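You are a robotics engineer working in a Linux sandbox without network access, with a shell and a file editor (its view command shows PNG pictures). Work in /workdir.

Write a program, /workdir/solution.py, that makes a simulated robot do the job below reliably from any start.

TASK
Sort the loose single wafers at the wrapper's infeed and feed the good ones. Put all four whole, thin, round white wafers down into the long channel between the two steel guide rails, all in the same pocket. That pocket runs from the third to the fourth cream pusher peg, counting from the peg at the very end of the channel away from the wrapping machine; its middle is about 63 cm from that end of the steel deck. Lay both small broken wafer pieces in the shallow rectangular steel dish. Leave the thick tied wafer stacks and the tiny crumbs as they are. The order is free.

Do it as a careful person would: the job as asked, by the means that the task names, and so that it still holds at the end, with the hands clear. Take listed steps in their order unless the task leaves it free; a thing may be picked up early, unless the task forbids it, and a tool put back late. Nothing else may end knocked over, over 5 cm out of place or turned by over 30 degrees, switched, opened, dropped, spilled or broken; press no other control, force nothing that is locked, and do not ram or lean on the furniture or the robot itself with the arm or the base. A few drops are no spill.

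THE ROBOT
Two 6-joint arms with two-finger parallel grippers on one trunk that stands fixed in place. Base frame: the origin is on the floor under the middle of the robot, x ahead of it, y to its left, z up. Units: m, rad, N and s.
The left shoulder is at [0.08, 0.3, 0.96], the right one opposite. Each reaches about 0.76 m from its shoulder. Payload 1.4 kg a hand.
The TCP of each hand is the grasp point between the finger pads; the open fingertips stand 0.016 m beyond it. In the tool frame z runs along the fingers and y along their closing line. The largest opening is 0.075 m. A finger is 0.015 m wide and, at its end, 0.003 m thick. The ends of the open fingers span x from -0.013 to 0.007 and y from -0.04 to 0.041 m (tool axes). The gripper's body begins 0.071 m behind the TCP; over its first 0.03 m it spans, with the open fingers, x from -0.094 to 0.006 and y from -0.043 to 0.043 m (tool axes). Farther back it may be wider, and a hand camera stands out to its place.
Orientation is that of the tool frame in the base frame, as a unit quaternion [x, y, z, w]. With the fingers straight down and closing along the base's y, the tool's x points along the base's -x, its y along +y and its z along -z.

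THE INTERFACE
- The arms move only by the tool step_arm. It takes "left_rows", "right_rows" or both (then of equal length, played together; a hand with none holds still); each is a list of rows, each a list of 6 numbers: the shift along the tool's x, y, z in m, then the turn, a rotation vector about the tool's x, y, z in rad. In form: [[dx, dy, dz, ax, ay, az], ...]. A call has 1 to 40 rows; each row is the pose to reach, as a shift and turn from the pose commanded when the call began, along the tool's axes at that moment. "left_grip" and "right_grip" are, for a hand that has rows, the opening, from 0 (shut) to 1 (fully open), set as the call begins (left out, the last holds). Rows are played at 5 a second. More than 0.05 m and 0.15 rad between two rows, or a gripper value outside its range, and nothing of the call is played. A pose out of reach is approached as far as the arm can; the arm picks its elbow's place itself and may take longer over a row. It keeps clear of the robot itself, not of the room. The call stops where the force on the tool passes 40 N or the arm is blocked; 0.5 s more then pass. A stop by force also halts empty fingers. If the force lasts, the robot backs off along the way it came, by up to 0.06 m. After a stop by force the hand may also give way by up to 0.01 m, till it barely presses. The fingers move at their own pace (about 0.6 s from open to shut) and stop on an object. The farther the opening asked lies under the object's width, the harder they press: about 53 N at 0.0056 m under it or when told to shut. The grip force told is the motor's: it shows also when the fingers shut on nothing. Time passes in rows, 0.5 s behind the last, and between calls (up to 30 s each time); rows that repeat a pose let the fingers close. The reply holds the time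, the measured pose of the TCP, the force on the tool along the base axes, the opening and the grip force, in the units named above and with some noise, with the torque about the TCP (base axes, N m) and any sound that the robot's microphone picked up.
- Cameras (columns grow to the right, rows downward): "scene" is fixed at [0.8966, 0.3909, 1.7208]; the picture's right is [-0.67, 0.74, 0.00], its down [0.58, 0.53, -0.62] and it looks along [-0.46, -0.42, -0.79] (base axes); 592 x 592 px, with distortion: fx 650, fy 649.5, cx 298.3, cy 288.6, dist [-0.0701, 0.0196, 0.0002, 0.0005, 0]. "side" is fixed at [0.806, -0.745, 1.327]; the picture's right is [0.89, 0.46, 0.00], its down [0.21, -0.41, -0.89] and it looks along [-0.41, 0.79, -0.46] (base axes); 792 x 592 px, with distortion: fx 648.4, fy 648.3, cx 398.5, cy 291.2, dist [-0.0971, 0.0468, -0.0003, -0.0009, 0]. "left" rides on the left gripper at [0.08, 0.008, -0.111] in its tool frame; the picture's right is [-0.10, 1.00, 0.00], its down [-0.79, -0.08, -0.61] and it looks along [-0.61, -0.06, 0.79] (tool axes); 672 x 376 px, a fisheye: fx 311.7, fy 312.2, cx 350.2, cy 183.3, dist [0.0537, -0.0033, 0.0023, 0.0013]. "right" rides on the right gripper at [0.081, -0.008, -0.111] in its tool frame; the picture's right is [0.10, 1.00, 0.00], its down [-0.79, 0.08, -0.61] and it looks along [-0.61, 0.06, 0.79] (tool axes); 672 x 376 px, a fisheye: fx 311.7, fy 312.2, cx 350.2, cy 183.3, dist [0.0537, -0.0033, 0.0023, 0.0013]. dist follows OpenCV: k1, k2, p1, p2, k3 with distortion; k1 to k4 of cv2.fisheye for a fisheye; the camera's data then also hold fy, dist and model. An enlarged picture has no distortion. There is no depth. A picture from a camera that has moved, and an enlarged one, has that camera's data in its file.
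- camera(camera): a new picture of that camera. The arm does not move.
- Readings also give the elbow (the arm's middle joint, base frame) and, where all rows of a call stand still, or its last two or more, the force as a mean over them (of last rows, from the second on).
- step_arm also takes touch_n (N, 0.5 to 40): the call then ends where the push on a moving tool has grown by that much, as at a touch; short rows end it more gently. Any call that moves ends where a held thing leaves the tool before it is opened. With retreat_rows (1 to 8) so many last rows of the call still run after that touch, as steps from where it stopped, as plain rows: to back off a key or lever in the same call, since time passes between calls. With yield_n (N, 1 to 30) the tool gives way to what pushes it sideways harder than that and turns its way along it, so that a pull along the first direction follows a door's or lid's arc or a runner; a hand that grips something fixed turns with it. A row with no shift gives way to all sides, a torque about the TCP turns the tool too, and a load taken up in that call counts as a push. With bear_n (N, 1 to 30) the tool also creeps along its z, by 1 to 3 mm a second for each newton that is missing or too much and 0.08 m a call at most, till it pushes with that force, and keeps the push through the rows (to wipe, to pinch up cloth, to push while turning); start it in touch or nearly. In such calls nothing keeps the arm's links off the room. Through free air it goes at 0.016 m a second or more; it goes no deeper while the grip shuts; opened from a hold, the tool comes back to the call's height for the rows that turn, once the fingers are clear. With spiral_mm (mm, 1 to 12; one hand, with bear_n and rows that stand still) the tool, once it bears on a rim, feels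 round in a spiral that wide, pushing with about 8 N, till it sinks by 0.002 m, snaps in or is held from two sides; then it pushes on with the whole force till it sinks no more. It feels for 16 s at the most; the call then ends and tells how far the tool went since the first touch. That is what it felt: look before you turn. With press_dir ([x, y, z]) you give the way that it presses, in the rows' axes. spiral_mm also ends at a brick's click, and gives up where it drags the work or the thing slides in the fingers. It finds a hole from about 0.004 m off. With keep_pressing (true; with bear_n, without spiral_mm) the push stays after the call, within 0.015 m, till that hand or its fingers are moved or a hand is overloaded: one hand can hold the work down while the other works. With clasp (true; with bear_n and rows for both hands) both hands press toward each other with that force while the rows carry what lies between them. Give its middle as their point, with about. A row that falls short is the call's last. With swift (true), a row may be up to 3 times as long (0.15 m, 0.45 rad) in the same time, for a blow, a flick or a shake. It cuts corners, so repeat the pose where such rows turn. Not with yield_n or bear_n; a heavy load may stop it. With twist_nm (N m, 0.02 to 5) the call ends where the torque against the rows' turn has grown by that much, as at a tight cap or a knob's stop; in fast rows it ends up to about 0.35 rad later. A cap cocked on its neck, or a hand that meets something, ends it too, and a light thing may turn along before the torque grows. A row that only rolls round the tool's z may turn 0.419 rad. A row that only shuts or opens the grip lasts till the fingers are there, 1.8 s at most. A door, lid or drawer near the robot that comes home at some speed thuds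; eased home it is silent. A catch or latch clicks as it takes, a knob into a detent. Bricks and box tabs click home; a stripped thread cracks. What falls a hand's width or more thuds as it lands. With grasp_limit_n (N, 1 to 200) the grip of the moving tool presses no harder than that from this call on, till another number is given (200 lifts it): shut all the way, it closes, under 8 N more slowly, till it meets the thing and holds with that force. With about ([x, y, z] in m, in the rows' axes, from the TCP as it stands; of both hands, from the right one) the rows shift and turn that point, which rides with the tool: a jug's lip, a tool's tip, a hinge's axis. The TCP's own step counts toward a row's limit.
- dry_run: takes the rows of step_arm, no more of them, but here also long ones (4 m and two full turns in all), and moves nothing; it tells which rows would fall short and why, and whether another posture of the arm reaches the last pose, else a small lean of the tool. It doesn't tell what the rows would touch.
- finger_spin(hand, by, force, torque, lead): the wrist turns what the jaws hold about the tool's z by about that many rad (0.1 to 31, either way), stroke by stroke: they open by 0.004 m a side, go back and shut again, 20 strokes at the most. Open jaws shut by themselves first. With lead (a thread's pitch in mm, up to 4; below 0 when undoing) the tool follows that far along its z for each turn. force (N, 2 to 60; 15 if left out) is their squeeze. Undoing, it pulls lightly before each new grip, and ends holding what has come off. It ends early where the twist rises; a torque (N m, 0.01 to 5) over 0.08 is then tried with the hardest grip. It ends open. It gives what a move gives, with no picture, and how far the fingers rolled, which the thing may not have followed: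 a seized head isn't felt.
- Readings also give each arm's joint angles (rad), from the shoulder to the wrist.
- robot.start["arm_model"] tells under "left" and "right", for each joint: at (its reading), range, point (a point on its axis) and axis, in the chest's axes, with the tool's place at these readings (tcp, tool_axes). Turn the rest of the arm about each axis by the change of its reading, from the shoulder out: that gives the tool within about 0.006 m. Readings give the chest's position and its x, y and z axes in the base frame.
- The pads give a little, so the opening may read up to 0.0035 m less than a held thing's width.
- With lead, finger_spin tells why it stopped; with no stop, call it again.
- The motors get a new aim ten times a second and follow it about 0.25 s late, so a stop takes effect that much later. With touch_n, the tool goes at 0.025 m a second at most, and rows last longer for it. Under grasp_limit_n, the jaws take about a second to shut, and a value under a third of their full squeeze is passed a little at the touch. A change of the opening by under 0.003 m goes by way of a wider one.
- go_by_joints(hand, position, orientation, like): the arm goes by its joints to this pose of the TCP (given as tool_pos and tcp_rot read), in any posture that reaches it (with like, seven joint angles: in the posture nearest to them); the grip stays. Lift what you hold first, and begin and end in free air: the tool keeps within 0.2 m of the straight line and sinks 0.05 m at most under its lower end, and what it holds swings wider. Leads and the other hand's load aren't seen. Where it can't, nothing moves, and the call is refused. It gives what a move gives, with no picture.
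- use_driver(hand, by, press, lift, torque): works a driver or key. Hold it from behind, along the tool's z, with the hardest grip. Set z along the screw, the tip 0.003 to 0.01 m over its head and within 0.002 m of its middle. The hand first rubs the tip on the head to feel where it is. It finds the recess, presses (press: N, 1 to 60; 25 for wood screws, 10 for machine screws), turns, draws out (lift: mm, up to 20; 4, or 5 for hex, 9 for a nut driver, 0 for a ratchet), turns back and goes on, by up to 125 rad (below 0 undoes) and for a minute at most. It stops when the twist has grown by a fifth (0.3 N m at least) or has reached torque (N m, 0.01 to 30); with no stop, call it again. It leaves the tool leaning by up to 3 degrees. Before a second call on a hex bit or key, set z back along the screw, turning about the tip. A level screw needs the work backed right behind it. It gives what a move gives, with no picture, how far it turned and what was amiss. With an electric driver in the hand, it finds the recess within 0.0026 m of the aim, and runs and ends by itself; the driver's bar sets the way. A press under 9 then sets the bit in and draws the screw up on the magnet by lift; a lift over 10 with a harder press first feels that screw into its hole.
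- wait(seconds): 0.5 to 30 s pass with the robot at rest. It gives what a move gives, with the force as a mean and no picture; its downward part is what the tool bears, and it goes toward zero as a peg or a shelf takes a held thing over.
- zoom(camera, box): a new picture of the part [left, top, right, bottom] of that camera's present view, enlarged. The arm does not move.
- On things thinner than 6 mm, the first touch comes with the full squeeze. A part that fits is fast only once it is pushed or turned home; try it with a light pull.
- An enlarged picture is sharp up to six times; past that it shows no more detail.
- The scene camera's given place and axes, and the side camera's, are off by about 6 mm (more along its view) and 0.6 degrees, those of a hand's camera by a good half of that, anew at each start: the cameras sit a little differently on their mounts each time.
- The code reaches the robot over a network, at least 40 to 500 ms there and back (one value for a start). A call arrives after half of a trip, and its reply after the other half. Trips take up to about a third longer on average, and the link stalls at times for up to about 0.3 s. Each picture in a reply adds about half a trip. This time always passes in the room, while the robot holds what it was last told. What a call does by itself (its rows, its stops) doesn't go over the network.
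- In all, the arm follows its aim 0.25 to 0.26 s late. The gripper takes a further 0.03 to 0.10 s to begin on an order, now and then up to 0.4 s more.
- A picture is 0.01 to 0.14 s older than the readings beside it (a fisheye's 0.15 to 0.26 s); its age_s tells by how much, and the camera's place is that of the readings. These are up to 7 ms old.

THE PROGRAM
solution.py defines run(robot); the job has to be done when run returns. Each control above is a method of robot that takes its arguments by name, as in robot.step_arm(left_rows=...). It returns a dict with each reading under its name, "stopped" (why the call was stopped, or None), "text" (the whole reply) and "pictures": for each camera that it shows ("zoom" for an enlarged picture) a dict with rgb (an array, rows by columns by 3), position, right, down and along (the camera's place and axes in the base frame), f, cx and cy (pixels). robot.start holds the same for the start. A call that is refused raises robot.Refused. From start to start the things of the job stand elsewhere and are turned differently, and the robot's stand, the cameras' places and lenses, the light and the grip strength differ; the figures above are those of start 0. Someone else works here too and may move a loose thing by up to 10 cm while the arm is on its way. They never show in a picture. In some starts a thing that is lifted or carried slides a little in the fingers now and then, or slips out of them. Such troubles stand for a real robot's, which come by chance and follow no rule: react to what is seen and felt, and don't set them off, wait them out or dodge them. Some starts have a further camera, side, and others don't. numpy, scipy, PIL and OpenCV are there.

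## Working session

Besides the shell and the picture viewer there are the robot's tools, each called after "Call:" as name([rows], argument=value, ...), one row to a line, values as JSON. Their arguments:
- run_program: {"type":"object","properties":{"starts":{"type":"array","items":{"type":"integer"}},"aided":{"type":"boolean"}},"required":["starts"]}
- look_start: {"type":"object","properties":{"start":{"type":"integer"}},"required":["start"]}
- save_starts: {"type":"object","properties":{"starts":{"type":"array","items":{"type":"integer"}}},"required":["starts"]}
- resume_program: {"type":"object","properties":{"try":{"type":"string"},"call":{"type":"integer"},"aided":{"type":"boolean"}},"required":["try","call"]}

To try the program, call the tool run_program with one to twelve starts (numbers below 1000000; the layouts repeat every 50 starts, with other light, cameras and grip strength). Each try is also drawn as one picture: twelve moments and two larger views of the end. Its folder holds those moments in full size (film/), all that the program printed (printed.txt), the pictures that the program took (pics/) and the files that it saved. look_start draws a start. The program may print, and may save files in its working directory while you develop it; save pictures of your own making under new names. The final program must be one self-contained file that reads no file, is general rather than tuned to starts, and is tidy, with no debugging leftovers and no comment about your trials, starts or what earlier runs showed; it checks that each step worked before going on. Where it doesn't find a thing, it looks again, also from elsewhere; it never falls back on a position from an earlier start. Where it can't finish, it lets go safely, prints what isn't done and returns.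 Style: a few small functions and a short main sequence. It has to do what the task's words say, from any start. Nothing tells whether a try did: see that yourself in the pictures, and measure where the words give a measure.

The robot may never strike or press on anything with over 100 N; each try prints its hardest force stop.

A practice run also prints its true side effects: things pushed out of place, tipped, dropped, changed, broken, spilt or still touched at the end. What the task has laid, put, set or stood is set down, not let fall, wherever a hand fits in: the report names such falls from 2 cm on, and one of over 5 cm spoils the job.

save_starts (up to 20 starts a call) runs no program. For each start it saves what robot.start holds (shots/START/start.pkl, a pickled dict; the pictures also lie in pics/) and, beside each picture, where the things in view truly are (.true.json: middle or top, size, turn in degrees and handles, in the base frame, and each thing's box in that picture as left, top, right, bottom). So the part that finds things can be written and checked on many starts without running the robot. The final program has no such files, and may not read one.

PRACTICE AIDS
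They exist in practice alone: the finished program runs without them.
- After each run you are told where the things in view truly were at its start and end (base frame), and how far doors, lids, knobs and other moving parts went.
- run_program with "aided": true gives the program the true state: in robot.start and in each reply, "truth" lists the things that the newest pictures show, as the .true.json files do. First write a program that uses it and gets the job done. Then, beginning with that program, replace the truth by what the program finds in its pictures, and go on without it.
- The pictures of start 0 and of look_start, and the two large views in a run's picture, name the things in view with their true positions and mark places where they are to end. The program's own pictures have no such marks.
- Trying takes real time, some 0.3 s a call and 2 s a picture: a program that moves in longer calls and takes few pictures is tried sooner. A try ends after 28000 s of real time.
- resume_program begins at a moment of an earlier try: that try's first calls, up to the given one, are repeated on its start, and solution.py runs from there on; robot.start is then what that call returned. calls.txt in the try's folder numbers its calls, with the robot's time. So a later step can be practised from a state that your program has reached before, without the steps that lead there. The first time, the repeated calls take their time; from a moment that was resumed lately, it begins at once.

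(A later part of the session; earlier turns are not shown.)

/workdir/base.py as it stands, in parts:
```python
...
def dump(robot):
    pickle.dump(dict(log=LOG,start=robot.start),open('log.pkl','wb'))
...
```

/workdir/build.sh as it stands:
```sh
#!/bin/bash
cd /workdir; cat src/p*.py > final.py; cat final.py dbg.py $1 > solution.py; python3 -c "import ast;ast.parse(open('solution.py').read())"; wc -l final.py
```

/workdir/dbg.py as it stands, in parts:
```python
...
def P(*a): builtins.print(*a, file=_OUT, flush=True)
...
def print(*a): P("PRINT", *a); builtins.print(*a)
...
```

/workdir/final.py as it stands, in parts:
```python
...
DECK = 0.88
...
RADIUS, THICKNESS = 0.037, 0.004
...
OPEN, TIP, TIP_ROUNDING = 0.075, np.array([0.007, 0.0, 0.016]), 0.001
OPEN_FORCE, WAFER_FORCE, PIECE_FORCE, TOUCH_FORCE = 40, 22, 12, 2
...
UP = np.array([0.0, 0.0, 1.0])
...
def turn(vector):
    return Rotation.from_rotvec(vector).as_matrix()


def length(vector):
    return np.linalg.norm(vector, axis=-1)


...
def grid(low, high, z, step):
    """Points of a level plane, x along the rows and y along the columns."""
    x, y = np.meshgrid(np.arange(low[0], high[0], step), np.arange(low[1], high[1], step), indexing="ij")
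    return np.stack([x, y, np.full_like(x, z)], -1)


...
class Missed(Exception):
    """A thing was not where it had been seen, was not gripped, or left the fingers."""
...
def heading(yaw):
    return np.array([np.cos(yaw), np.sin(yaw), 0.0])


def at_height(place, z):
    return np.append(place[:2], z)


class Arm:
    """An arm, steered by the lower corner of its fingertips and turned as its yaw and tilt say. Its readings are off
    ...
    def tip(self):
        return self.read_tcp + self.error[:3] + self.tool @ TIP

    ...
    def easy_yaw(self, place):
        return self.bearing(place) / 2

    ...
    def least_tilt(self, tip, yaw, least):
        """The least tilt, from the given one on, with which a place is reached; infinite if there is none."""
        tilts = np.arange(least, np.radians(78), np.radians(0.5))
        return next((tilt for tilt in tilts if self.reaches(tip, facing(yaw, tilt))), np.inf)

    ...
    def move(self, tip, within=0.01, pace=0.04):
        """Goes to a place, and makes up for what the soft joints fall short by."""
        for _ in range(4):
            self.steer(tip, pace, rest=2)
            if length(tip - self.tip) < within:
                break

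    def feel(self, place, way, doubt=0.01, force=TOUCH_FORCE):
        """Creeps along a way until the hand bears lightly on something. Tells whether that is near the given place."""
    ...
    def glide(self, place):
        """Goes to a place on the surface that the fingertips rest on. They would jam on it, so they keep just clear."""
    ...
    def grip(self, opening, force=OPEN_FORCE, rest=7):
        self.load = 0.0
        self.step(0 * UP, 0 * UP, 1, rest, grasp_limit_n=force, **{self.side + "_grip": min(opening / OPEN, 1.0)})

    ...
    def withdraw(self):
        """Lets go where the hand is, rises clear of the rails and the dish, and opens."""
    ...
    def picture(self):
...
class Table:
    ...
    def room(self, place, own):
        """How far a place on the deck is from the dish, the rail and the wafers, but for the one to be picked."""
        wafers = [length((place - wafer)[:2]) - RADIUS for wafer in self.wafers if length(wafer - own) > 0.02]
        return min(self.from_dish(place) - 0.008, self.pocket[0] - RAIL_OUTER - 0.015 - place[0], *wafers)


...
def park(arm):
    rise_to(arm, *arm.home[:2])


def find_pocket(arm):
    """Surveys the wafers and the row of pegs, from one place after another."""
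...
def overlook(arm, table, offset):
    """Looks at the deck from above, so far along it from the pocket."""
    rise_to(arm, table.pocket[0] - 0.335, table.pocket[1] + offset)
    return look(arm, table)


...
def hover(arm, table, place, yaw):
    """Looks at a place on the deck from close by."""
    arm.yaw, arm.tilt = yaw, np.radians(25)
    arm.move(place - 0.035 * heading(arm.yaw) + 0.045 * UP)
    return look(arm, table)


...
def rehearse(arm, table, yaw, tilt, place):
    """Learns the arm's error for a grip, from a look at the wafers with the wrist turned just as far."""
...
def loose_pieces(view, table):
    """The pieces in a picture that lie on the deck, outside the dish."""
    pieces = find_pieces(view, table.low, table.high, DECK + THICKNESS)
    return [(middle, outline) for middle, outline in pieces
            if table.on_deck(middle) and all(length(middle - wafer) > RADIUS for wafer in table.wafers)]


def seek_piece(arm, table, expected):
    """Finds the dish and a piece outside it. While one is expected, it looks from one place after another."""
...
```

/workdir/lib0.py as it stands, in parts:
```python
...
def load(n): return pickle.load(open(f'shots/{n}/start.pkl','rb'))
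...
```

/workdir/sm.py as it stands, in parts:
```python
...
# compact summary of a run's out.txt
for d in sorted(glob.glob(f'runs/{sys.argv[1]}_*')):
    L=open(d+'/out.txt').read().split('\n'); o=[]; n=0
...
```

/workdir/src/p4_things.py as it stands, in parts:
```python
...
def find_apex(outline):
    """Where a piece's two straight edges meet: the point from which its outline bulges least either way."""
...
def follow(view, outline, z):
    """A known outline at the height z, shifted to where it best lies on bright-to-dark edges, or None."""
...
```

View /workdir/my/m.png

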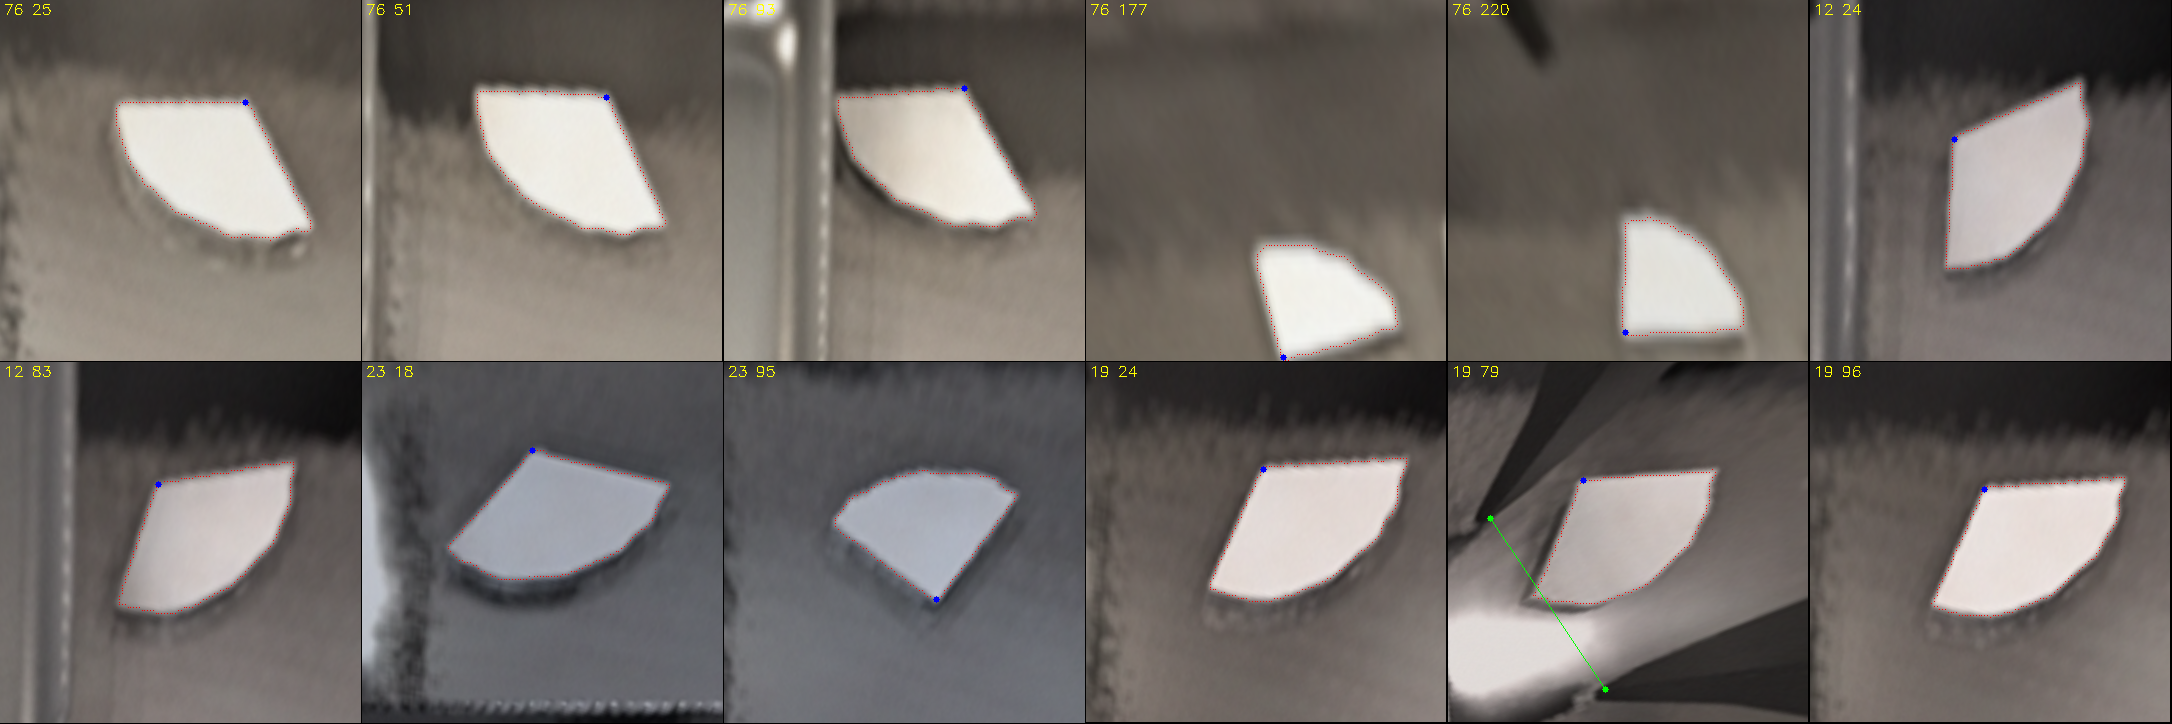

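```bash
cd /workdir; cat > e20.py <<'E'

_TR = []
def _run(robot):
    rng = np.random.default_rng(int(1e6 * abs(robot.start["left_tool_pos"][0])) + 1)
    right, arm = Arm(robot, "right"), Arm(robot, "left")
    park(right); park(arm); table = find_pocket(right); park(right)
    overlook(arm, table, 0.16); seek_piece(arm, table, True)
    key = lambda t: max(t["size"]) > 0.0405
    known = {key(t): np.array(t["centre"]) for t in robot.start["truth"] if t["name"] == "broken wafer"}
    homes = dict(known)
    def truth(k):
        for t in _S["last"].get("truth") or []:
            if t["name"] == "broken wafer":
                known[key(t)] = np.array(t["centre"])
                if key(t) == k: got = t
        return locals().get("got")
    keys = list(known)
    for trial in range(22):
        k = keys[trial % len(keys)]
        rec = dict(k=k, trial=trial)
        try:
            for _ in range(2):
                place = at_height(known[k], DECK + THICKNESS)
                if not table.pocket[0] - .27 < place[0] < table.pocket[0] - .135 or known[k][2] < .87: raise Missed("gone")
                view, _ = hover(arm, table, place, arm.easy_yaw(place)); truth(k)
                if length(known[k] - place) < 0.015: break
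            rec["hover"] = _S["n"]
            outline = next((o for m, o in loose_pieces(view, table) if length(m - place) < 0.025), None)
            if outline is None: raise Missed("unseen")
            apex_ = find_apex(outline); middle = outline.mean(0); opts = []
            least = np.radians(rng.choice([12, 18, 18, 24, 30, 38]))
            for swing in np.radians(range(-56, 57, 2)):
                yaw = arm.easy_yaw(middle) + swing
                along, across, _ = ((outline - apex_) @ turn(yaw * UP)).T
                width = np.ptp(across)
                if width > 0.036 or min(-across.min(), across.max()) > 0.003: continue
                pl = apex_ + turn(yaw * UP) @ [0, across.min() + width / 2, 0]
                tilt = arm.least_tilt(pl + 0.015 * UP, yaw, least)
                reach = (width + 0.02) / 2 + 0.003
                corners = [pl + turn(yaw * UP) @ [x, y, 0] for x in (-0.022, 0.008) for y in (-reach, reach)]
                other = min([length((c - known[j])[:2]) - 0.025 for c in corners for j in keys if j != k] + [1])
                if min(min(table.room(c, middle) for c in corners), other) > 0.0 and tilt < np.radians(48): opts.append((yaw, tilt, pl, width, along.mean()))
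            if not opts: raise Missed("no plan")
            yaw, tilt, place, width, side = opts[rng.integers(len(opts))]
            off = rng.uniform(-0.006, 0.006) - 0.004 * (np.radians(45) - tilt) / np.radians(27) + 0.3 * side
            place = place + off * heading(yaw)
            rehearse(arm, table, yaw, tilt, place)
            arm.yaw, arm.tilt = yaw, min(arm.least_tilt(place + 0.015 * UP, yaw, tilt), tilt + 0.15)
            arm.move(place + 0.045 * UP); arm.grip(width + 0.02); arm.move(place + 0.012 * UP, 0.004, 0.008)
            if not arm.feel(place - THICKNESS * UP, -UP): raise Missed("no deck")
            rec["first"] = outline; rec["pics"] = []
            for i in range(2):
                seen = follow(arm.picture(), outline, arm.tip[2] - TIP_ROUNDING + THICKNESS); rec["pics"].append(_S["n"])
                if seen is None: raise Missed("lost")
                place, outline = at_height(place + seen[0] - outline[0], arm.tip[2]), seen
                if i or length((place - arm.tip) @ turn(yaw * UP) / [0.005, 0.005, 1]) < 1: break
                arm.glide(place)
            rec.update(outline=outline, tip=arm.tip, tool=arm.tool, yaw=yaw, tilt=tilt, width=width, twist=arm.twist, t0=truth(k), err=arm.error.copy())
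            arm.grip(width - 0.007, PIECE_FORCE, 12)
            rec.update(opening=arm.opening, t1=truth(k), tip1=arm.tip)
            if arm.opening > width - 0.0055:
                arm.move(arm.tip + 0.02 * UP, pace=0.008)
                rec.update(t2=truth(k), tip2=arm.tip, opening2=arm.opening)
                if arm.opening > width - 0.0055:
                    arm.yaw = np.clip(yaw + rng.uniform(-0.9, 0.9), -0.9, 0.4)
                    arm.tilt = np.radians(18)
                    spot = at_height(homes[k], DECK) + rng.uniform(-0.008, 0.008, 3) * [1, 1, 0]
                    arm.move(spot + 0.02 * UP, 0.005, 0.015); rec.update(t3=truth(k), tip3=arm.tip)
                    arm.feel(spot, -UP); known[k] = at_height(arm.tip, 0.882)
            arm.withdraw(); truth(k)
        except Missed as miss:
            rec["miss"] = str(miss); P("MISSED", miss); arm.withdraw()
        _TR.append(rec)
    pickle.dump(_TR, open("trials.pkl", "wb"))
    park(arm)
E
./build.sh e20.py
```

```text
904 final.py
```

Call:
run_program(starts=[5,11,12,19,23,76,13,14,16,17], aided=true)

```text
start 5: the program ran to its end; ended at 951 s after 531 calls; force stops 0; side effects: none; picture: runs/037_start5/film.png
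truly, at the start (base frame, m): broken wafer middle [0.518, 0.138, 0.882], turned 88.0 degrees; wafer dish top [0.537, 0.38, 0.883], turned 90.0 degrees; broken wafer middle [0.529, 0.225, 0.882], turned 90.0 degrees; single sago wafer middle [0.537, 0.06, 0.882], turned 90.0 degrees; tail feed pocket top [0.75, 0.027, 0.88], turned 90.0 degrees; single sago wafer middle [0.537, -0.03, 0.882], turned 90.0 degrees; single sago wafer middle [0.537, -0.12, 0.882], turned 90.0 degrees; single sago wafer middle [0.537, -0.21, 0.882], turned 90.0 degrees; steel wafer dish middle [0.537, 0.38, 0.892], turned 90.0 degrees; chain pusher middle [0.75, -0.295, 0.882], slid to -0.0 (shut -0.104, open 0.004); chain pusher middle [0.75, 0.35, 0.882], slid to -0.0 (shut -0.104, open 0.004); chain carrier middle [0.746, -0.295, 0.794], slid to 0.0 (shut -0.244, open 1.868); chain carrier middle [0.745, 0.253, 0.794], slid to 0.0 (shut -0.793, open 1.32); fanned tied wafer stack middle [0.75, 0.404, 0.916], turned 90.0 degrees; chain carrier middle [0.746, -0.177, 0.794], slid to 0.0 (shut -0.363, open 1.749); chain pusher middle [0.75, 0.135, 0.882], slid to -0.0 (shut -0.104, open 0.004)
truly, at the end (base frame, m): broken wafer middle [0.519, 0.151, 0.882], turned 112.0 degrees; wafer dish top [0.537, 0.38, 0.883], turned 90.0 degrees; broken wafer middle [0.529, 0.232, 0.882], turned 5.0 degrees; single sago wafer middle [0.537, 0.06, 0.882], turned 90.0 degrees; tail feed pocket top [0.75, 0.027, 0.88], turned 90.0 degrees; single sago wafer middle [0.537, -0.03, 0.882], turned 90.0 degrees; single sago wafer middle [0.537, -0.12, 0.882], turned 90.0 degrees; single sago wafer middle [0.537, -0.21, 0.882], turned 90.0 degrees; steel wafer dish middle [0.537, 0.38, 0.892],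 turned 90.0 degrees; fanned tied wafer stack middle [0.75, 0.404, 0.916], turned 90.0 degrees; chain pusher middle [0.75, 0.35, 0.882], slid to -0.0 (shut -0.104, open 0.004); chain pusher middle [0.75, -0.295, 0.882], slid to -0.0 (shut -0.104, open 0.004); chain pusher middle [0.75, 0.135, 0.882], slid to -0.0 (shut -0.104, open 0.004)
truly, parts that move: chain pusher slides from -104 (shut) to 4 (open) mm: -0 at the start, -0 to -0 on the way, -0 at the end; chain carrier slides from -244 (shut) to 1868 (open) mm: 0 at the start, 0 to 0 on the way, 0 at the end; chain carrier slides from -793 (shut) to 1320 (open) mm: 0 at the start, 0 to 0 on the way, 0 at the end; chain carrier slides from -363 (shut) to 1749 (open) mm: 0 at the start, 0 to 0 on the way, 0 at the end; chain carrier slides from -675 (shut) to 1438 (open) mm: 0 at the start, 0 to 0 on the way, 0 at the end; sliding guide rail slides from 0 (shut) to 30 (open) mm: 0 at the start, 0 to 0 on the way, 0 at the end; chain carrier slides from -578 (shut) to 1534 (open) mm: 0 at the start, 0 to 0 on the way, 0 at the end; chain carrier slides from -460 (shut) to 1653 (open) mm: 0 at the start, 0 to 0 on the way, 0 at the end

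start 11: the program ran to its end; ended at 1033 s after 568 calls; force stops 0; side effects: none; picture: runs/037_start11/film.png
truly, at the start (base frame, m): broken wafer middle [0.54, 0.158, 0.882], turned 26.0 degrees; wafer dish top [0.555, 0.394, 0.883], turned 90.0 degrees; broken wafer middle [0.549, 0.238, 0.882], turned -10.0 degrees; single sago wafer middle [0.555, 0.074, 0.882], turned 90.0 degrees; tail feed pocket top [0.75, 0.027, 0.88], turned 90.0 degrees; single sago wafer middle [0.555, -0.016, 0.882], turned 90.0 degrees; single sago wafer middle [0.555, -0.106, 0.882], turned 90.0 degrees; single sago wafer middle [0.533, -0.229, 0.882], turned 146.0 degrees; steel wafer dish middle [0.555, 0.394, 0.892], turned 90.0 degrees; chain pusher middle [0.75, -0.295, 0.882], slid to -0.0 (shut -0.104, open 0.004); chain pusher middle [0.75, 0.35, 0.882], slid to -0.0 (shut -0.104, open 0.004); fanned tied wafer stack middle [0.75, 0.404, 0.916], turned 90.0 degrees; chain pusher middle [0.75, 0.135, 0.882], slid to -0.0 (shut -0.104, open 0.004); chain pusher middle [0.75, -0.509, 0.873], slid to -0.0 (shut -0.095, open 0.013); chain pusher middle [0.75, -0.08, 0.882], slid to -0.0 (shut -0.104, open 0.004); medium tied wafer stack middle [0.55, 0.7, 0.917], turned 90.0 degrees
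truly, at the end (base frame, m): broken wafer middle [0.533, 0.157, 0.882], turned 86.0 degrees; wafer dish top [0.556, 0.395, 0.883], turned 91.0 degrees; broken wafer middle [0.556, 0.243, 0.882], turned 1.0 degrees; single sago wafer middle [0.555, 0.074, 0.882], turned 90.0 degrees; tail feed pocket top [0.75, 0.027, 0.88], turned 90.0 degrees; single sago wafer middle [0.555, -0.016, 0.882], turned 90.0 degrees; single sago wafer middle [0.555, -0.106, 0.882], turned 90.0 degrees; single sago wafer middle [0.533, -0.229, 0.882], turned 146.0 degrees; steel wafer dish middle [0.556, 0.395, 0.892], turned 91.0 degrees; chain pusher middle [0.75, -0.295, 0.882], slid to -0.0 (shut -0.104, open 0.004); fanned tied wafer stack middle [0.75, 0.404, 0.916], turned 90.0 degrees; chain pusher middle [0.75, 0.35, 0.882], slid to -0.0 (shut -0.104, open 0.004); chain pusher middle [0.75, 0.135, 0.882], slid to -0.0 (shut -0.104, open 0.004)
truly, parts that move: chain pusher slides from -104 (shut) to 4 (open) mm: -0 at the start, -0 to -0 on the way, -0 at the end; chain pusher slides from -95 (shut) to 13 (open) mm: -0 at the start, -0 to -0 on the way, -0 at the end; sliding guide rail slides from 0 (shut) to 30 (open) mm: 0 at the start, 0 to 0 on the way, 0 at the end

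start 12: the program ran to its end; ended at 619 s after 344 calls; force stops 0; side effects: none; picture: runs/037_start12/film.png
truly, at the start (base frame, m): broken wafer middle [0.553, 0.062, 0.882], turned 90.0 degrees; wafer dish top [0.555, 0.298, 0.883], turned 90.0 degrees; broken wafer middle [0.558, 0.149, 0.882], turned -178.0 degrees; single sago wafer middle [0.555, -0.022, 0.882], turned 90.0 degrees; tail feed pocket top [0.75, -0.073, 0.88], turned 90.0 degrees; single sago wafer middle [0.555, -0.112, 0.882], turned 90.0 degrees; single sago wafer middle [0.555, -0.202, 0.882], turned 90.0 degrees; single sago wafer middle [0.541, -0.312, 0.882], turned -132.0 degrees; steel wafer dish middle [0.555, 0.298, 0.892], turned 90.0 degrees; medium tied wafer stack middle [0.55, 0.6, 0.917], turned 90.0 degrees; fanned tied wafer stack middle [0.75, 0.304, 0.916], turned 90.0 degrees; chain pusher middle [0.75, 0.25, 0.882], slid to -0.0 (shut -0.104, open 0.004); chain carrier middle [0.746, -0.277, 0.794], slid to 0.0 (shut -0.363, open 1.749); chain pusher middle [0.75, -0.395, 0.882], slid to -0.0 (shut -0.104, open 0.004); chain carrier middle [0.746, -0.395, 0.794], slid to 0.0 (shut -0.244, open 1.868); chain pusher middle [0.75, -0.18, 0.882], slid to -0.0 (shut -0.104, open 0.004)
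truly, at the end (base frame, m): broken wafer middle [0.568, 0.053, 0.882], turned 48.0 degrees; wafer dish top [0.555, 0.298, 0.883], turned 90.0 degrees; broken wafer middle [0.559, 0.153, 0.882], turned -150.0 degrees; single sago wafer middle [0.555, -0.022, 0.882], turned 90.0 degrees; tail feed pocket top [0.75, -0.073, 0.88], turned 90.0 degrees; single sago wafer middle [0.555, -0.112, 0.882], turned 90.0 degrees; single sago wafer middle [0.555, -0.202, 0.882], turned 90.0 degrees; single sago wafer middle [0.541, -0.312, 0.882], turned -132.0 degrees; steel wafer dish middle [0.555, 0.298, 0.892], turned 90.0 degrees; medium tied wafer stack middle [0.55, 0.6, 0.917], turned 90.0 degrees; fanned tied wafer stack middle [0.75, 0.304, 0.916], turned 90.0 degrees; chain pusher middle [0.75, -0.395, 0.882], slid to -0.0 (shut -0.104, open 0.004); chain pusher middle [0.75, 0.25, 0.882], slid to -0.0 (shut -0.104, open 0.004); chain pusher middle [0.75, -0.18, 0.882], slid to -0.0 (shut -0.104, open 0.004); chain pusher middle [0.75, 0.465, 0.882], slid to -0.0 (shut -0.104, open 0.004); long tied wafer stack middle [0.75, 0.517, 0.916], turned 90.0 degrees
truly, parts that move: chain pusher slides from -104 (shut) to 4 (open) mm: -0 at the start, -0 to -0 on the way, -0 at the end; chain carrier slides from -363 (shut) to 1749 (open) mm: 0 at the start, 0 to 0 on the way, 0 at the end; chain carrier slides from -244 (shut) to 1868 (open) mm: 0 at the start, 0 to 0 on the way, 0 at the end; sliding guide rail slides from 0 (shut) to 30 (open) mm: 0 at the start, 0 to 0 on the way, 0 at the end

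start 19: the program ran to its end; ended at 1035 s after 600 calls; force stops 0; side effects: none; picture: runs/037_start19/film.png
truly, at the start (base frame, m): broken wafer middle [0.458, 0.048, 0.882], turned -103.0 degrees; wafer dish top [0.441, 0.304, 0.883], turned -87.0 degrees; broken wafer middle [0.453, 0.131, 0.882], turned 161.0 degrees; single sago wafer middle [0.455, -0.057, 0.882], turned 90.0 degrees; tail feed pocket top [0.65, -0.073, 0.88], turned 90.0 degrees; single sago wafer middle [0.455, -0.147, 0.882], turned 90.0 degrees; single sago wafer middle [0.455, -0.237, 0.882], turned 90.0 degrees; single sago wafer middle [0.455, -0.327, 0.882], turned 90.0 degrees; steel wafer dish middle [0.441, 0.304, 0.892], turned -87.0 degrees; medium tied wafer stack middle [0.45, 0.6, 0.917], turned 90.0 degrees; fanned tied wafer stack middle [0.65, 0.304, 0.916], turned 90.0 degrees; chain pusher middle [0.65, 0.25, 0.882], slid to -0.0 (shut -0.104, open 0.004); chain carrier middle [0.646, -0.277, 0.794], slid to 0.0 (shut -0.363, open 1.749); chain pusher middle [0.65, -0.395, 0.882], slid to -0.0 (shut -0.104, open 0.004); chain pusher middle [0.65, -0.18, 0.882], slid to -0.0 (shut -0.104, open 0.004); chain carrier middle [0.646, -0.395, 0.794], slid to 0.0 (shut -0.244, open 1.868)
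truly, at the end (base frame, m): broken wafer middle [0.454, 0.034, 0.882], turned -173.0 degrees; wafer dish top [0.441, 0.304, 0.883], turned -87.0 degrees; broken wafer middle [0.462, 0.123, 0.882], turned -149.0 degrees; single sago wafer middle [0.455, -0.057, 0.882], turned 90.0 degrees; tail feed pocket top [0.65, -0.073, 0.88], turned 90.0 degrees; single sago wafer middle [0.455, -0.147, 0.882], turned 90.0 degrees; single sago wafer middle [0.455, -0.237, 0.882], turned 90.0 degrees; single sago wafer middle [0.455, -0.327, 0.882], turned 90.0 degrees; steel wafer dish middle [0.441, 0.304, 0.892], turned -87.0 degrees; wafer crumb middle [0.552, 0.062, 0.926], turned 95.0 degrees; medium tied wafer stack middle [0.45, 0.6, 0.917], turned 90.0 degrees; fanned tied wafer stack middle [0.65, 0.304, 0.916], turned 90.0 degrees; chain pusher middle [0.65, 0.25, 0.882], slid to -0.0 (shut -0.104, open 0.004); chain pusher middle [0.65, -0.395, 0.882], slid to -0.0 (shut -0.104, open 0.004); chain pusher middle [0.65, -0.18, 0.882], slid to -0.0 (shut -0.104, open 0.004); chain pusher middle [0.65, 0.465, 0.882], slid to -0.0 (shut -0.104, open 0.004)
truly, parts that move: chain pusher slides from -104 (shut) to 4 (open) mm: -0 at the start, -0 to -0 on the way, -0 at the end; chain carrier slides from -363 (shut) to 1749 (open) mm: 0 at the start, 0 to 0 on the way, 0 at the end; chain carrier slides from -244 (shut) to 1868 (open) mm: 0 at the start, 0 to 0 on the way, 0 at the end; chain carrier slides from -793 (shut) to 1320 (open) mm: 0 at the start, 0 to 0 on the way, 0 at the end; sliding guide rail slides from 0 (shut) to 30 (open) mm: 0 at the start, 0 to 0 on the way, 0 at the end; chain carrier slides from -675 (shut) to 1438 (open) mm: 0 at the start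, 0 to 0 on the way, 0 at the end; chain carrier slides from -578 (shut) to 1534 (open) mm: 0 at the start, 0 to 0 on the way, 0 at the end; chain carrier slides from -460 (shut) to 1653 (open) mm: 0 at the start, 0 to 0 on the way, 0 at the end

start 23: the program ran to its end; ended at 304 s after 176 calls; force stops 0; side effects: none; picture: runs/037_start23/film.png
truly, at the start (base frame, m): broken wafer middle [0.536, 0.146, 0.882], turned -32.0 degrees; wafer dish top [0.536, 0.38, 0.883], turned 90.0 degrees; broken wafer middle [0.517, 0.213, 0.882], turned 144.0 degrees; single sago wafer middle [0.536, 0.06, 0.882], turned 90.0 degrees; tail feed pocket top [0.75, 0.027, 0.88], turned 90.0 degrees; single sago wafer middle [0.536, -0.03, 0.882], turned 90.0 degrees; single sago wafer middle [0.536, -0.12, 0.882], turned 90.0 degrees; single sago wafer middle [0.53, -0.22, 0.882], turned 24.0 degrees; steel wafer dish middle [0.536, 0.38, 0.892], turned 90.0 degrees; chain pusher middle [0.75, -0.295, 0.882], slid to -0.0 (shut -0.104, open 0.004); chain pusher middle [0.75, 0.35, 0.882], slid to -0.0 (shut -0.104, open 0.004); fanned tied wafer stack middle [0.75, 0.404, 0.916], turned 90.0 degrees; chain pusher middle [0.75, 0.135, 0.882], slid to -0.0 (shut -0.104, open 0.004); chain pusher middle [0.75, -0.08, 0.882], slid to -0.0 (shut -0.104, open 0.004); medium tied wafer stack middle [0.55, 0.7, 0.917], turned 90.0 degrees; sliding guide rail middle [0.823, 0.387, 0.903], slid to 0.0 (shut 0.0, open 0.03)
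truly, at the end (base frame, m): broken wafer middle [0.536, 0.158, 0.886], turned 17.0 degrees; wafer dish top [0.536, 0.38, 0.883], turned 90.0 degrees; broken wafer middle [0.543, 0.177, 0.882], turned 172.0 degrees; single sago wafer middle [0.536, 0.06, 0.882], turned 90.0 degrees; tail feed pocket top [0.75, 0.027, 0.88], turned 90.0 degrees; single sago wafer middle [0.536, -0.03, 0.882], turned 90.0 degrees; single sago wafer middle [0.536, -0.12, 0.882], turned 90.0 degrees; single sago wafer middle [0.53, -0.22, 0.882], turned 24.0 degrees; steel wafer dish middle [0.536, 0.38, 0.892], turned 90.0 degrees; fanned tied wafer stack middle [0.75, 0.404, 0.916], turned 90.0 degrees; chain pusher middle [0.75, 0.35, 0.882], slid to -0.0 (shut -0.104, open 0.004); chain pusher middle [0.75, -0.295, 0.882], slid to -0.0 (shut -0.104, open 0.004); chain pusher middle [0.75, 0.135, 0.882], slid to -0.0 (shut -0.104, open 0.004)
truly, parts that move: chain pusher slides from -104 (shut) to 4 (open) mm: -0 at the start, -0 to -0 on the way, -0 at the end; sliding guide rail slides from 0 (shut) to 30 (open) mm: 0 at the start, 0 to 0 on the way, 0 at the end

start 76: the program ran to its end; ended at 698 s after 353 calls; force stops 0; side effects: none; picture: runs/037_start76/film.png
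truly, at the start (base frame, m): broken wafer middle [0.542, 0.031, 0.882], turned -72.0 degrees; wafer dish top [0.555, 0.28, 0.883], turned 90.0 degrees; broken wafer middle [0.552, 0.098, 0.882], turned 96.0 degrees; single sago wafer middle [0.555, -0.04, 0.882], turned 90.0 degrees; tail feed pocket top [0.75, -0.073, 0.88], turned 90.0 degrees; single sago wafer middle [0.555, -0.13, 0.882], turned 90.0 degrees; single sago wafer middle [0.555, -0.22, 0.882], turned 90.0 degrees; single sago wafer middle [0.555, -0.31, 0.882], turned 90.0 degrees; steel wafer dish middle [0.555, 0.28, 0.892], turned 90.0 degrees; medium tied wafer stack middle [0.55, 0.6, 0.917], turned 90.0 degrees; fanned tied wafer stack middle [0.75, 0.304, 0.916], turned 90.0 degrees; chain pusher middle [0.75, 0.25, 0.882], slid to -0.0 (shut -0.104, open 0.004); chain carrier middle [0.746, 0.25, 0.794], slid to 0.0 (shut -0.89, open 1.223); chain carrier middle [0.746, -0.277, 0.794], slid to 0.0 (shut -0.363, open 1.749); chain pusher middle [0.75, -0.395, 0.882], slid to -0.0 (shut -0.104, open 0.004); chain pusher middle [0.75, -0.18, 0.882], slid to -0.0 (shut -0.104, open 0.004)
truly, at the end (base frame, m): broken wafer middle [0.542, 0.02, 0.882], turned 170.0 degrees; wafer dish top [0.555, 0.28, 0.883], turned 90.0 degrees; broken wafer middle [0.569, 0.097, 0.895], turned 18.0 degrees; single sago wafer middle [0.556, -0.044, 0.882], turned 87.0 degrees; tail feed pocket top [0.75, -0.073, 0.88], turned 90.0 degrees; single sago wafer middle [0.555, -0.13, 0.882], turned 90.0 degrees; single sago wafer middle [0.555, -0.22, 0.882], turned 90.0 degrees; single sago wafer middle [0.555, -0.31, 0.882], turned 90.0 degrees; steel wafer dish middle [0.555, 0.28, 0.892], turned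 90.0 degrees; medium tied wafer stack middle [0.55, 0.6, 0.917], turned 90.0 degrees; fanned tied wafer stack middle [0.75, 0.304, 0.916], turned 90.0 degrees; chain pusher middle [0.75, 0.25, 0.882], slid to -0.0 (shut -0.104, open 0.004); chain pusher middle [0.75, -0.395, 0.882], slid to -0.0 (shut -0.104, open 0.004); chain pusher middle [0.75, -0.18, 0.882], slid to -0.0 (shut -0.104, open 0.004); chain pusher middle [0.75, 0.465, 0.882], slid to -0.0 (shut -0.104, open 0.004)
truly, parts that move: chain pusher slides from -104 (shut) to 4 (open) mm: -0 at the start, -0 to -0 on the way, -0 at the end; chain carrier slides from -890 (shut) to 1223 (open) mm: 0 at the start, 0 to 0 on the way, 0 at the end; chain carrier slides from -363 (shut) to 1749 (open) mm: 0 at the start, 0 to 0 on the way, 0 at the end; chain carrier slides from -793 (shut) to 1320 (open) mm: 0 at the start, 0 to 0 on the way, 0 at the end; chain carrier slides from -675 (shut) to 1438 (open) mm: 0 at the start, 0 to 0 on the way, 0 at the end; chain carrier slides from -578 (shut) to 1534 (open) mm: 0 at the start, 0 to 0 on the way, 0 at the end; chain carrier slides from -460 (shut) to 1653 (open) mm: 0 at the start, 0 to 0 on the way, 0 at the end

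start 13: the program ran to its end; ended at 821 s after 471 calls; force stops 0; side effects: none; picture: runs/037_start13/film.png
truly, at the start (base frame, m): broken wafer middle [0.445, 0.007, 0.882], turned -68.0 degrees; wafer dish top [0.447, 0.312, 0.883], turned -96.0 degrees; broken wafer middle [0.438, 0.086, 0.882], turned 24.0 degrees; single sago wafer middle [0.455, -0.075, 0.882], turned 90.0 degrees; tail feed pocket top [0.65, -0.123, 0.88], turned 90.0 degrees; single sago wafer middle [0.463, -0.164, 0.882], turned 3.0 degrees; single sago wafer middle [0.455, -0.255, 0.882], turned 90.0 degrees; single sago wafer middle [0.465, -0.374, 0.882], turned 104.0 degrees; steel wafer dish middle [0.447, 0.312, 0.892], turned -96.0 degrees; medium tied wafer stack middle [0.45, 0.55, 0.917], turned 90.0 degrees; fanned tied wafer stack middle [0.65, 0.254, 0.916], turned 90.0 degrees; chain carrier middle [0.646, 0.318, 0.794], slid to 0.0 (shut -1.008, open 1.104); chain pusher middle [0.65, -0.23, 0.882], slid to -0.0 (shut -0.104, open 0.004); chain carrier middle [0.646, -0.327, 0.794], slid to 0.0 (shut -0.363, open 1.749); chain pusher middle [0.65, 0.2, 0.882], slid to -0.0 (shut -0.104, open 0.004); chain pusher middle [0.65, 0.318, 0.782], slid to -0.0 (shut -0.004, open 0.104)
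truly, at the end (base frame, m): broken wafer middle [0.521, 0.037, 0.882], turned -77.0 degrees; wafer dish top [0.447, 0.312, 0.883], turned -96.0 degrees; broken wafer middle [0.43, 0.081, 0.882], turned 72.0 degrees; single sago wafer middle [0.455, -0.075, 0.882], turned 90.0 degrees; tail feed pocket top [0.65, -0.123, 0.88], turned 90.0 degrees; single sago wafer middle [0.463, -0.164, 0.882], turned 3.0 degrees; single sago wafer middle [0.455, -0.255, 0.882], turned 90.0 degrees; single sago wafer middle [0.465, -0.374, 0.882], turned 104.0 degrees; steel wafer dish middle [0.447, 0.312, 0.892], turned -96.0 degrees; medium tied wafer stack middle [0.45, 0.55, 0.917], turned 90.0 degrees; fanned tied wafer stack middle [0.65, 0.254, 0.916], turned 90.0 degrees; chain pusher middle [0.65, -0.23, 0.882], slid to -0.0 (shut -0.104, open 0.004); chain pusher middle [0.65, 0.2, 0.882], slid to -0.0 (shut -0.104, open 0.004); chain pusher middle [0.65, 0.415, 0.882], slid to -0.0 (shut -0.104, open 0.004); long tied wafer stack middle [0.65, 0.467, 0.916], turned 90.0 degrees; chain pusher middle [0.65, -0.445, 0.882], slid to -0.0 (shut -0.104, open 0.004)
truly, parts that move: chain carrier slides from -1008 (shut) to 1104 (open) mm: 0 at the start, 0 to 0 on the way, 0 at the end; chain pusher slides from -104 (shut) to 4 (open) mm: -0 at the start, -0 to -0 on the way, -0 at the end; chain carrier slides from -363 (shut) to 1749 (open) mm: 0 at the start, 0 to 0 on the way, 0 at the end; chain pusher slides from -4 (shut) to 104 (open) mm: -0 at the start, -0 to -0 on the way, -0 at the end; chain carrier slides from -890 (shut) to 1223 (open) mm: 0 at the start, 0 to 0 on the way, 0 at the end; chain carrier slides from -460 (shut) to 1653 (open) mm: 0 at the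 start, 0 to 0 on the way, 0 at the end; chain carrier slides from -675 (shut) to 1438 (open) mm: 0 at the start, 0 to 0 on the way, 0 at the end; chain carrier slides from -793 (shut) to 1320 (open) mm: 0 at the start, 0 to 0 on the way, 0 at the end

start 14: the program ran to its end; ended at 987 s after 543 calls; force stops 0; side effects: none; picture: runs/037_start14/film.png
truly, at the start (base frame, m): broken wafer middle [0.453, 0.061, 0.882], turned 90.0 degrees; wafer dish top [0.455, 0.297, 0.883], turned 90.0 degrees; broken wafer middle [0.442, 0.127, 0.882], turned 162.0 degrees; single sago wafer middle [0.455, -0.023, 0.882], turned 90.0 degrees; tail feed pocket top [0.65, -0.073, 0.88], turned 90.0 degrees; single sago wafer middle [0.455, -0.113, 0.882], turned 90.0 degrees; single sago wafer middle [0.455, -0.203, 0.882], turned 90.0 degrees; single sago wafer middle [0.455, -0.293, 0.882], turned 90.0 degrees; steel wafer dish middle [0.455, 0.297, 0.892], turned 90.0 degrees; medium tied wafer stack middle [0.45, 0.6, 0.917], turned 90.0 degrees; fanned tied wafer stack middle [0.65, 0.304, 0.916], turned 90.0 degrees; chain pusher middle [0.65, 0.25, 0.882], slid to -0.0 (shut -0.104, open 0.004); chain carrier middle [0.646, -0.277, 0.794], slid to 0.0 (shut -0.363, open 1.749); chain pusher middle [0.65, -0.395, 0.882], slid to -0.0 (shut -0.104, open 0.004); chain carrier middle [0.646, 0.368, 0.794], slid to 0.0 (shut -1.008, open 1.104); chain pusher middle [0.65, -0.18, 0.882], slid to -0.0 (shut -0.104, open 0.004)
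truly, at the end (base frame, m): broken wafer middle [0.467, 0.048, 0.882], turned -21.0 degrees; wafer dish top [0.455, 0.297, 0.883], turned 90.0 degrees; broken wafer middle [0.453, 0.119, 0.882], turned -138.0 degrees; single sago wafer middle [0.455, -0.023, 0.882], turned 90.0 degrees; tail feed pocket top [0.65, -0.073, 0.88], turned 90.0 degrees; single sago wafer middle [0.455, -0.113, 0.882], turned 90.0 degrees; single sago wafer middle [0.455, -0.203, 0.882], turned 90.0 degrees; single sago wafer middle [0.455, -0.293, 0.882], turned 90.0 degrees; steel wafer dish middle [0.455, 0.297, 0.892], turned 90.0 degrees; wafer crumb middle [0.552, 0.062, 0.926], turned 95.0 degrees; medium tied wafer stack middle [0.45, 0.6, 0.917], turned 90.0 degrees; fanned tied wafer stack middle [0.65, 0.304, 0.916], turned 90.0 degrees; chain pusher middle [0.65, 0.25, 0.882], slid to -0.0 (shut -0.104, open 0.004); chain pusher middle [0.65, -0.395, 0.882], slid to -0.0 (shut -0.104, open 0.004); chain pusher middle [0.65, -0.18, 0.882], slid to -0.0 (shut -0.104, open 0.004); chain pusher middle [0.65, 0.465, 0.882], slid to -0.0 (shut -0.104, open 0.004)
truly, parts that move: chain pusher slides from -104 (shut) to 4 (open) mm: -0 at the start, -0 to -0 on the way, -0 at the end; chain carrier slides from -363 (shut) to 1749 (open) mm: 0 at the start, 0 to 0 on the way, 0 at the end; chain carrier slides from -1008 (shut) to 1104 (open) mm: 0 at the start, 0 to 0 on the way, 0 at the end; chain carrier slides from -793 (shut) to 1320 (open) mm: 0 at the start, 0 to 0 on the way, 0 at the end; chain carrier slides from -460 (shut) to 1653 (open) mm: 0 at the start, 0 to 0 on the way, 0 at the end; chain carrier slides from -675 (shut) to 1438 (open) mm: 0 at the start,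 0 to 0 on the way, 0 at the end; chain carrier slides from -578 (shut) to 1534 (open) mm: 0 at the start, 0 to 0 on the way, 0 at the end; sliding guide rail slides from 0 (shut) to 30 (open) mm: 0 at the start, 0 to 0 on the way, 0 at the end

start 16: the program ran to its end; ended at 756 s after 431 calls; force stops 0; side effects: none; picture: runs/037_start16/film.png
truly, at the start (base frame, m): broken wafer middle [0.47, 0.133, 0.882], turned 11.0 degrees; wafer dish top [0.448, 0.398, 0.883], turned 82.0 degrees; broken wafer middle [0.458, 0.235, 0.882], turned -15.0 degrees; single sago wafer middle [0.482, 0.048, 0.882], turned -1.0 degrees; tail feed pocket top [0.65, 0.027, 0.88], turned 90.0 degrees; single sago wafer middle [0.455, -0.045, 0.882], turned 90.0 degrees; single sago wafer middle [0.455, -0.135, 0.882], turned 90.0 degrees; single sago wafer middle [0.455, -0.225, 0.882], turned 90.0 degrees; steel wafer dish middle [0.448, 0.398, 0.892], turned 82.0 degrees; chain pusher middle [0.65, -0.295, 0.882], slid to -0.0 (shut -0.104, open 0.004); chain pusher middle [0.65, 0.35, 0.882], slid to -0.0 (shut -0.104, open 0.004); chain carrier middle [0.646, -0.295, 0.794], slid to 0.0 (shut -0.244, open 1.868); chain carrier middle [0.646, 0.253, 0.794], slid to 0.0 (shut -0.793, open 1.32); fanned tied wafer stack middle [0.65, 0.404, 0.916], turned 90.0 degrees; chain carrier middle [0.646, -0.392, 0.794], slid to 0.0 (shut -0.148, open 1.965); chain carrier middle [0.646, -0.177, 0.794], slid to 0.0 (shut -0.363, open 1.749)
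truly, at the end (base frame, m): broken wafer middle [0.505, 0.132, 0.882], turned 106.0 degrees; wafer dish top [0.448, 0.398, 0.883], turned 82.0 degrees; broken wafer middle [0.461, 0.234, 0.882], turned 26.0 degrees; single sago wafer middle [0.482, 0.048, 0.882], turned -1.0 degrees; tail feed pocket top [0.65, 0.027, 0.88], turned 90.0 degrees; single sago wafer middle [0.455, -0.045, 0.882], turned 90.0 degrees; single sago wafer middle [0.455, -0.135, 0.882], turned 90.0 degrees; single sago wafer middle [0.455, -0.225, 0.882], turned 90.0 degrees; steel wafer dish middle [0.448, 0.398, 0.892], turned 82.0 degrees; fanned tied wafer stack middle [0.65, 0.404, 0.916], turned 90.0 degrees; chain pusher middle [0.65, 0.35, 0.882], slid to -0.0 (shut -0.104, open 0.004); chain pusher middle [0.65, -0.295, 0.882], slid to -0.0 (shut -0.104, open 0.004); chain pusher middle [0.65, 0.135, 0.882], slid to -0.0 (shut -0.104, open 0.004); chain carrier middle [0.646, 0.253, 0.794], slid to 0.0 (shut -0.793, open 1.32); chain carrier middle [0.646, -0.295, 0.794], slid to 0.0 (shut -0.244, open 1.868)
truly, parts that move: chain pusher slides from -104 (shut) to 4 (open) mm: -0 at the start, -0 to -0 on the way, -0 at the end; chain carrier slides from -244 (shut) to 1868 (open) mm: 0 at the start, 0 to 0 on the way, 0 at the end; chain carrier slides from -793 (shut) to 1320 (open) mm: 0 at the start, 0 to 0 on the way, 0 at the end; chain carrier slides from -148 (shut) to 1965 (open) mm: 0 at the start, 0 to 0 on the way, 0 at the end; chain carrier slides from -363 (shut) to 1749 (open) mm: 0 at the start, 0 to 0 on the way, 0 at the end; chain carrier slides from -675 (shut) to 1438 (open) mm: 0 at the start, 0 to 0 on the way, 0 at the end; chain carrier slides from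 -1008 (shut) to 1104 (open) mm: 0 at the start, 0 to 0 on the way, 0 at the end; sliding guide rail slides from 0 (shut) to 30 (open) mm: 0 at the start, 0 to 0 on the way, 0 at the end

start 17: the program ran to its end; ended at 1039 s after 584 calls; force stops 0; side effects: none; picture: runs/037_start17/film.png
truly, at the start (base frame, m): broken wafer middle [0.438, 0.025, 0.882], turned 80.0 degrees; wafer dish top [0.45, 0.284, 0.883], turned 83.0 degrees; broken wafer middle [0.462, 0.107, 0.882], turned 138.0 degrees; single sago wafer middle [0.455, -0.058, 0.882], turned 90.0 degrees; tail feed pocket top [0.65, -0.073, 0.88], turned 90.0 degrees; single sago wafer middle [0.455, -0.148, 0.882], turned 90.0 degrees; single sago wafer middle [0.455, -0.238, 0.882], turned 90.0 degrees; single sago wafer middle [0.455, -0.328, 0.882], turned 90.0 degrees; steel wafer dish middle [0.45, 0.284, 0.892], turned 83.0 degrees; medium tied wafer stack middle [0.45, 0.6, 0.917], turned 90.0 degrees; fanned tied wafer stack middle [0.65, 0.304, 0.916], turned 90.0 degrees; chain pusher middle [0.65, 0.25, 0.882], slid to -0.0 (shut -0.104, open 0.004); chain pusher middle [0.65, -0.395, 0.882], slid to -0.0 (shut -0.104, open 0.004); chain pusher middle [0.65, -0.18, 0.882], slid to -0.0 (shut -0.104, open 0.004); long tied wafer stack middle [0.65, 0.517, 0.916], turned 90.0 degrees; sliding guide rail middle [0.723, 0.287, 0.903], slid to 0.0 (shut 0.0, open 0.03)
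truly, at the end (base frame, m): broken wafer middle [0.444, 0.031, 0.882], turned -2.0 degrees; wafer dish top [0.45, 0.284, 0.883], turned 83.0 degrees; broken wafer middle [0.486, 0.099, 0.882], turned 10.0 degrees; single sago wafer middle [0.455, -0.058, 0.882], turned 90.0 degrees; tail feed pocket top [0.65, -0.073, 0.88], turned 90.0 degrees; single sago wafer middle [0.455, -0.148, 0.882], turned 90.0 degrees; single sago wafer middle [0.455, -0.238, 0.882], turned 90.0 degrees; single sago wafer middle [0.455, -0.328, 0.882], turned 90.0 degrees; steel wafer dish middle [0.45, 0.284, 0.892], turned 83.0 degrees; medium tied wafer stack middle [0.45, 0.6, 0.917], turned 90.0 degrees; fanned tied wafer stack middle [0.65, 0.304, 0.916], turned 90.0 degrees; chain pusher middle [0.65, 0.25, 0.882], slid to -0.0 (shut -0.104, open 0.004); chain pusher middle [0.65, -0.395, 0.882], slid to -0.0 (shut -0.104, open 0.004); chain pusher middle [0.65, -0.18, 0.882], slid to -0.0 (shut -0.104, open 0.004); chain pusher middle [0.65, 0.465, 0.882], slid to -0.0 (shut -0.104, open 0.004); long tied wafer stack middle [0.65, 0.517, 0.916], turned 90.0 degrees
truly, parts that move: chain pusher slides from -104 (shut) to 4 (open) mm: -0 at the start, -0 to -0 on the way, -0 at the end; sliding guide rail slides from 0 (shut) to 30 (open) mm: 0 at the start, 0 to 0 on the way, 0 at the end
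```

```bash
cd /workdir; cat > tP.py <<'E'
import pickle,glob,sys,collections,numpy as np
from final import *
import matplotlib; matplotlib.use('Agg'); import matplotlib.pyplot as plt
R=[]; miss=collections.Counter()
for d in sorted(glob.glob(f'runs/{sys.argv[1]}_*')):
    T=pickle.load(open(d+'/trials.pkl','rb'))
    m=collections.Counter(r['miss'] for r in T if 'miss' in r); print(d,len(T),dict(m))
    for r in T:
        if 'opening' not in r: continue
        Y=turn(r['yaw']*UP); o=(r['outline']-r['tip'])@Y; ap=find_apex(o); mid=o.mean(0)
        r.update(d=d,o=o,ap=ap[0]*1e3,com=(mid[0]-ap[0])*1e3,dw=(r['opening']-r['width'])*1e3,T=np.degrees(np.arccos(-r['tool'][2,2])))
        r['held']=r.get('opening2',0)>r['width']-0.0055
        if r['t0'] and r['t1']: r['mv']=(np.array(r['t1']['centre'])-r['t0']['centre'])@Y*1e3
        else: r['mv']=np.zeros(3)*np.nan
        R.append(r)
print(len(R),sum(r['held'] for r in R))
pickle.dump(R,open('my/R.pkl','wb'))
f,ax=plt.subplots(2,2,figsize=(13,9))
for a,(lo,hi) in zip(ax.ravel(),((0,16),(16,22),(22,33),(33,60))):
    for r in R:
        if lo<=r['T']<hi:
            c='g' if r['held'] and r['dw']>-2.5 else 'y' if r['held'] else 'r' if r['mv'][0]>0 else 'b'
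            a.plot(r['ap'],r['com'],'o' if r['k'] else 's',c=c)
            if not r['held']: a.annotate('%s/%d %.0f'%(r['d'][14:],r['trial'],r['mv'][0]),(r['ap'],r['com']),fontsize=7)
    a.set_title(f'tilt {lo}-{hi}'); a.set_xlabel('apex ahead of tip'); a.set_ylabel('middle ahead of apex'); a.grid(); a.set_xlim(-14,16)
plt.tight_layout(); plt.savefig('my/m.png',dpi=90)
E
python3 tP.py 037
```

```text
Traceback (most recent call last):
  File "/workdir/tP.py", line 3, in <module>
    import matplotlib; matplotlib.use('Agg'); import matplotlib.pyplot as plt
    ^^^^^^^^^^^^^^^^^
ModuleNotFoundError: No module named 'matplotlib'
```

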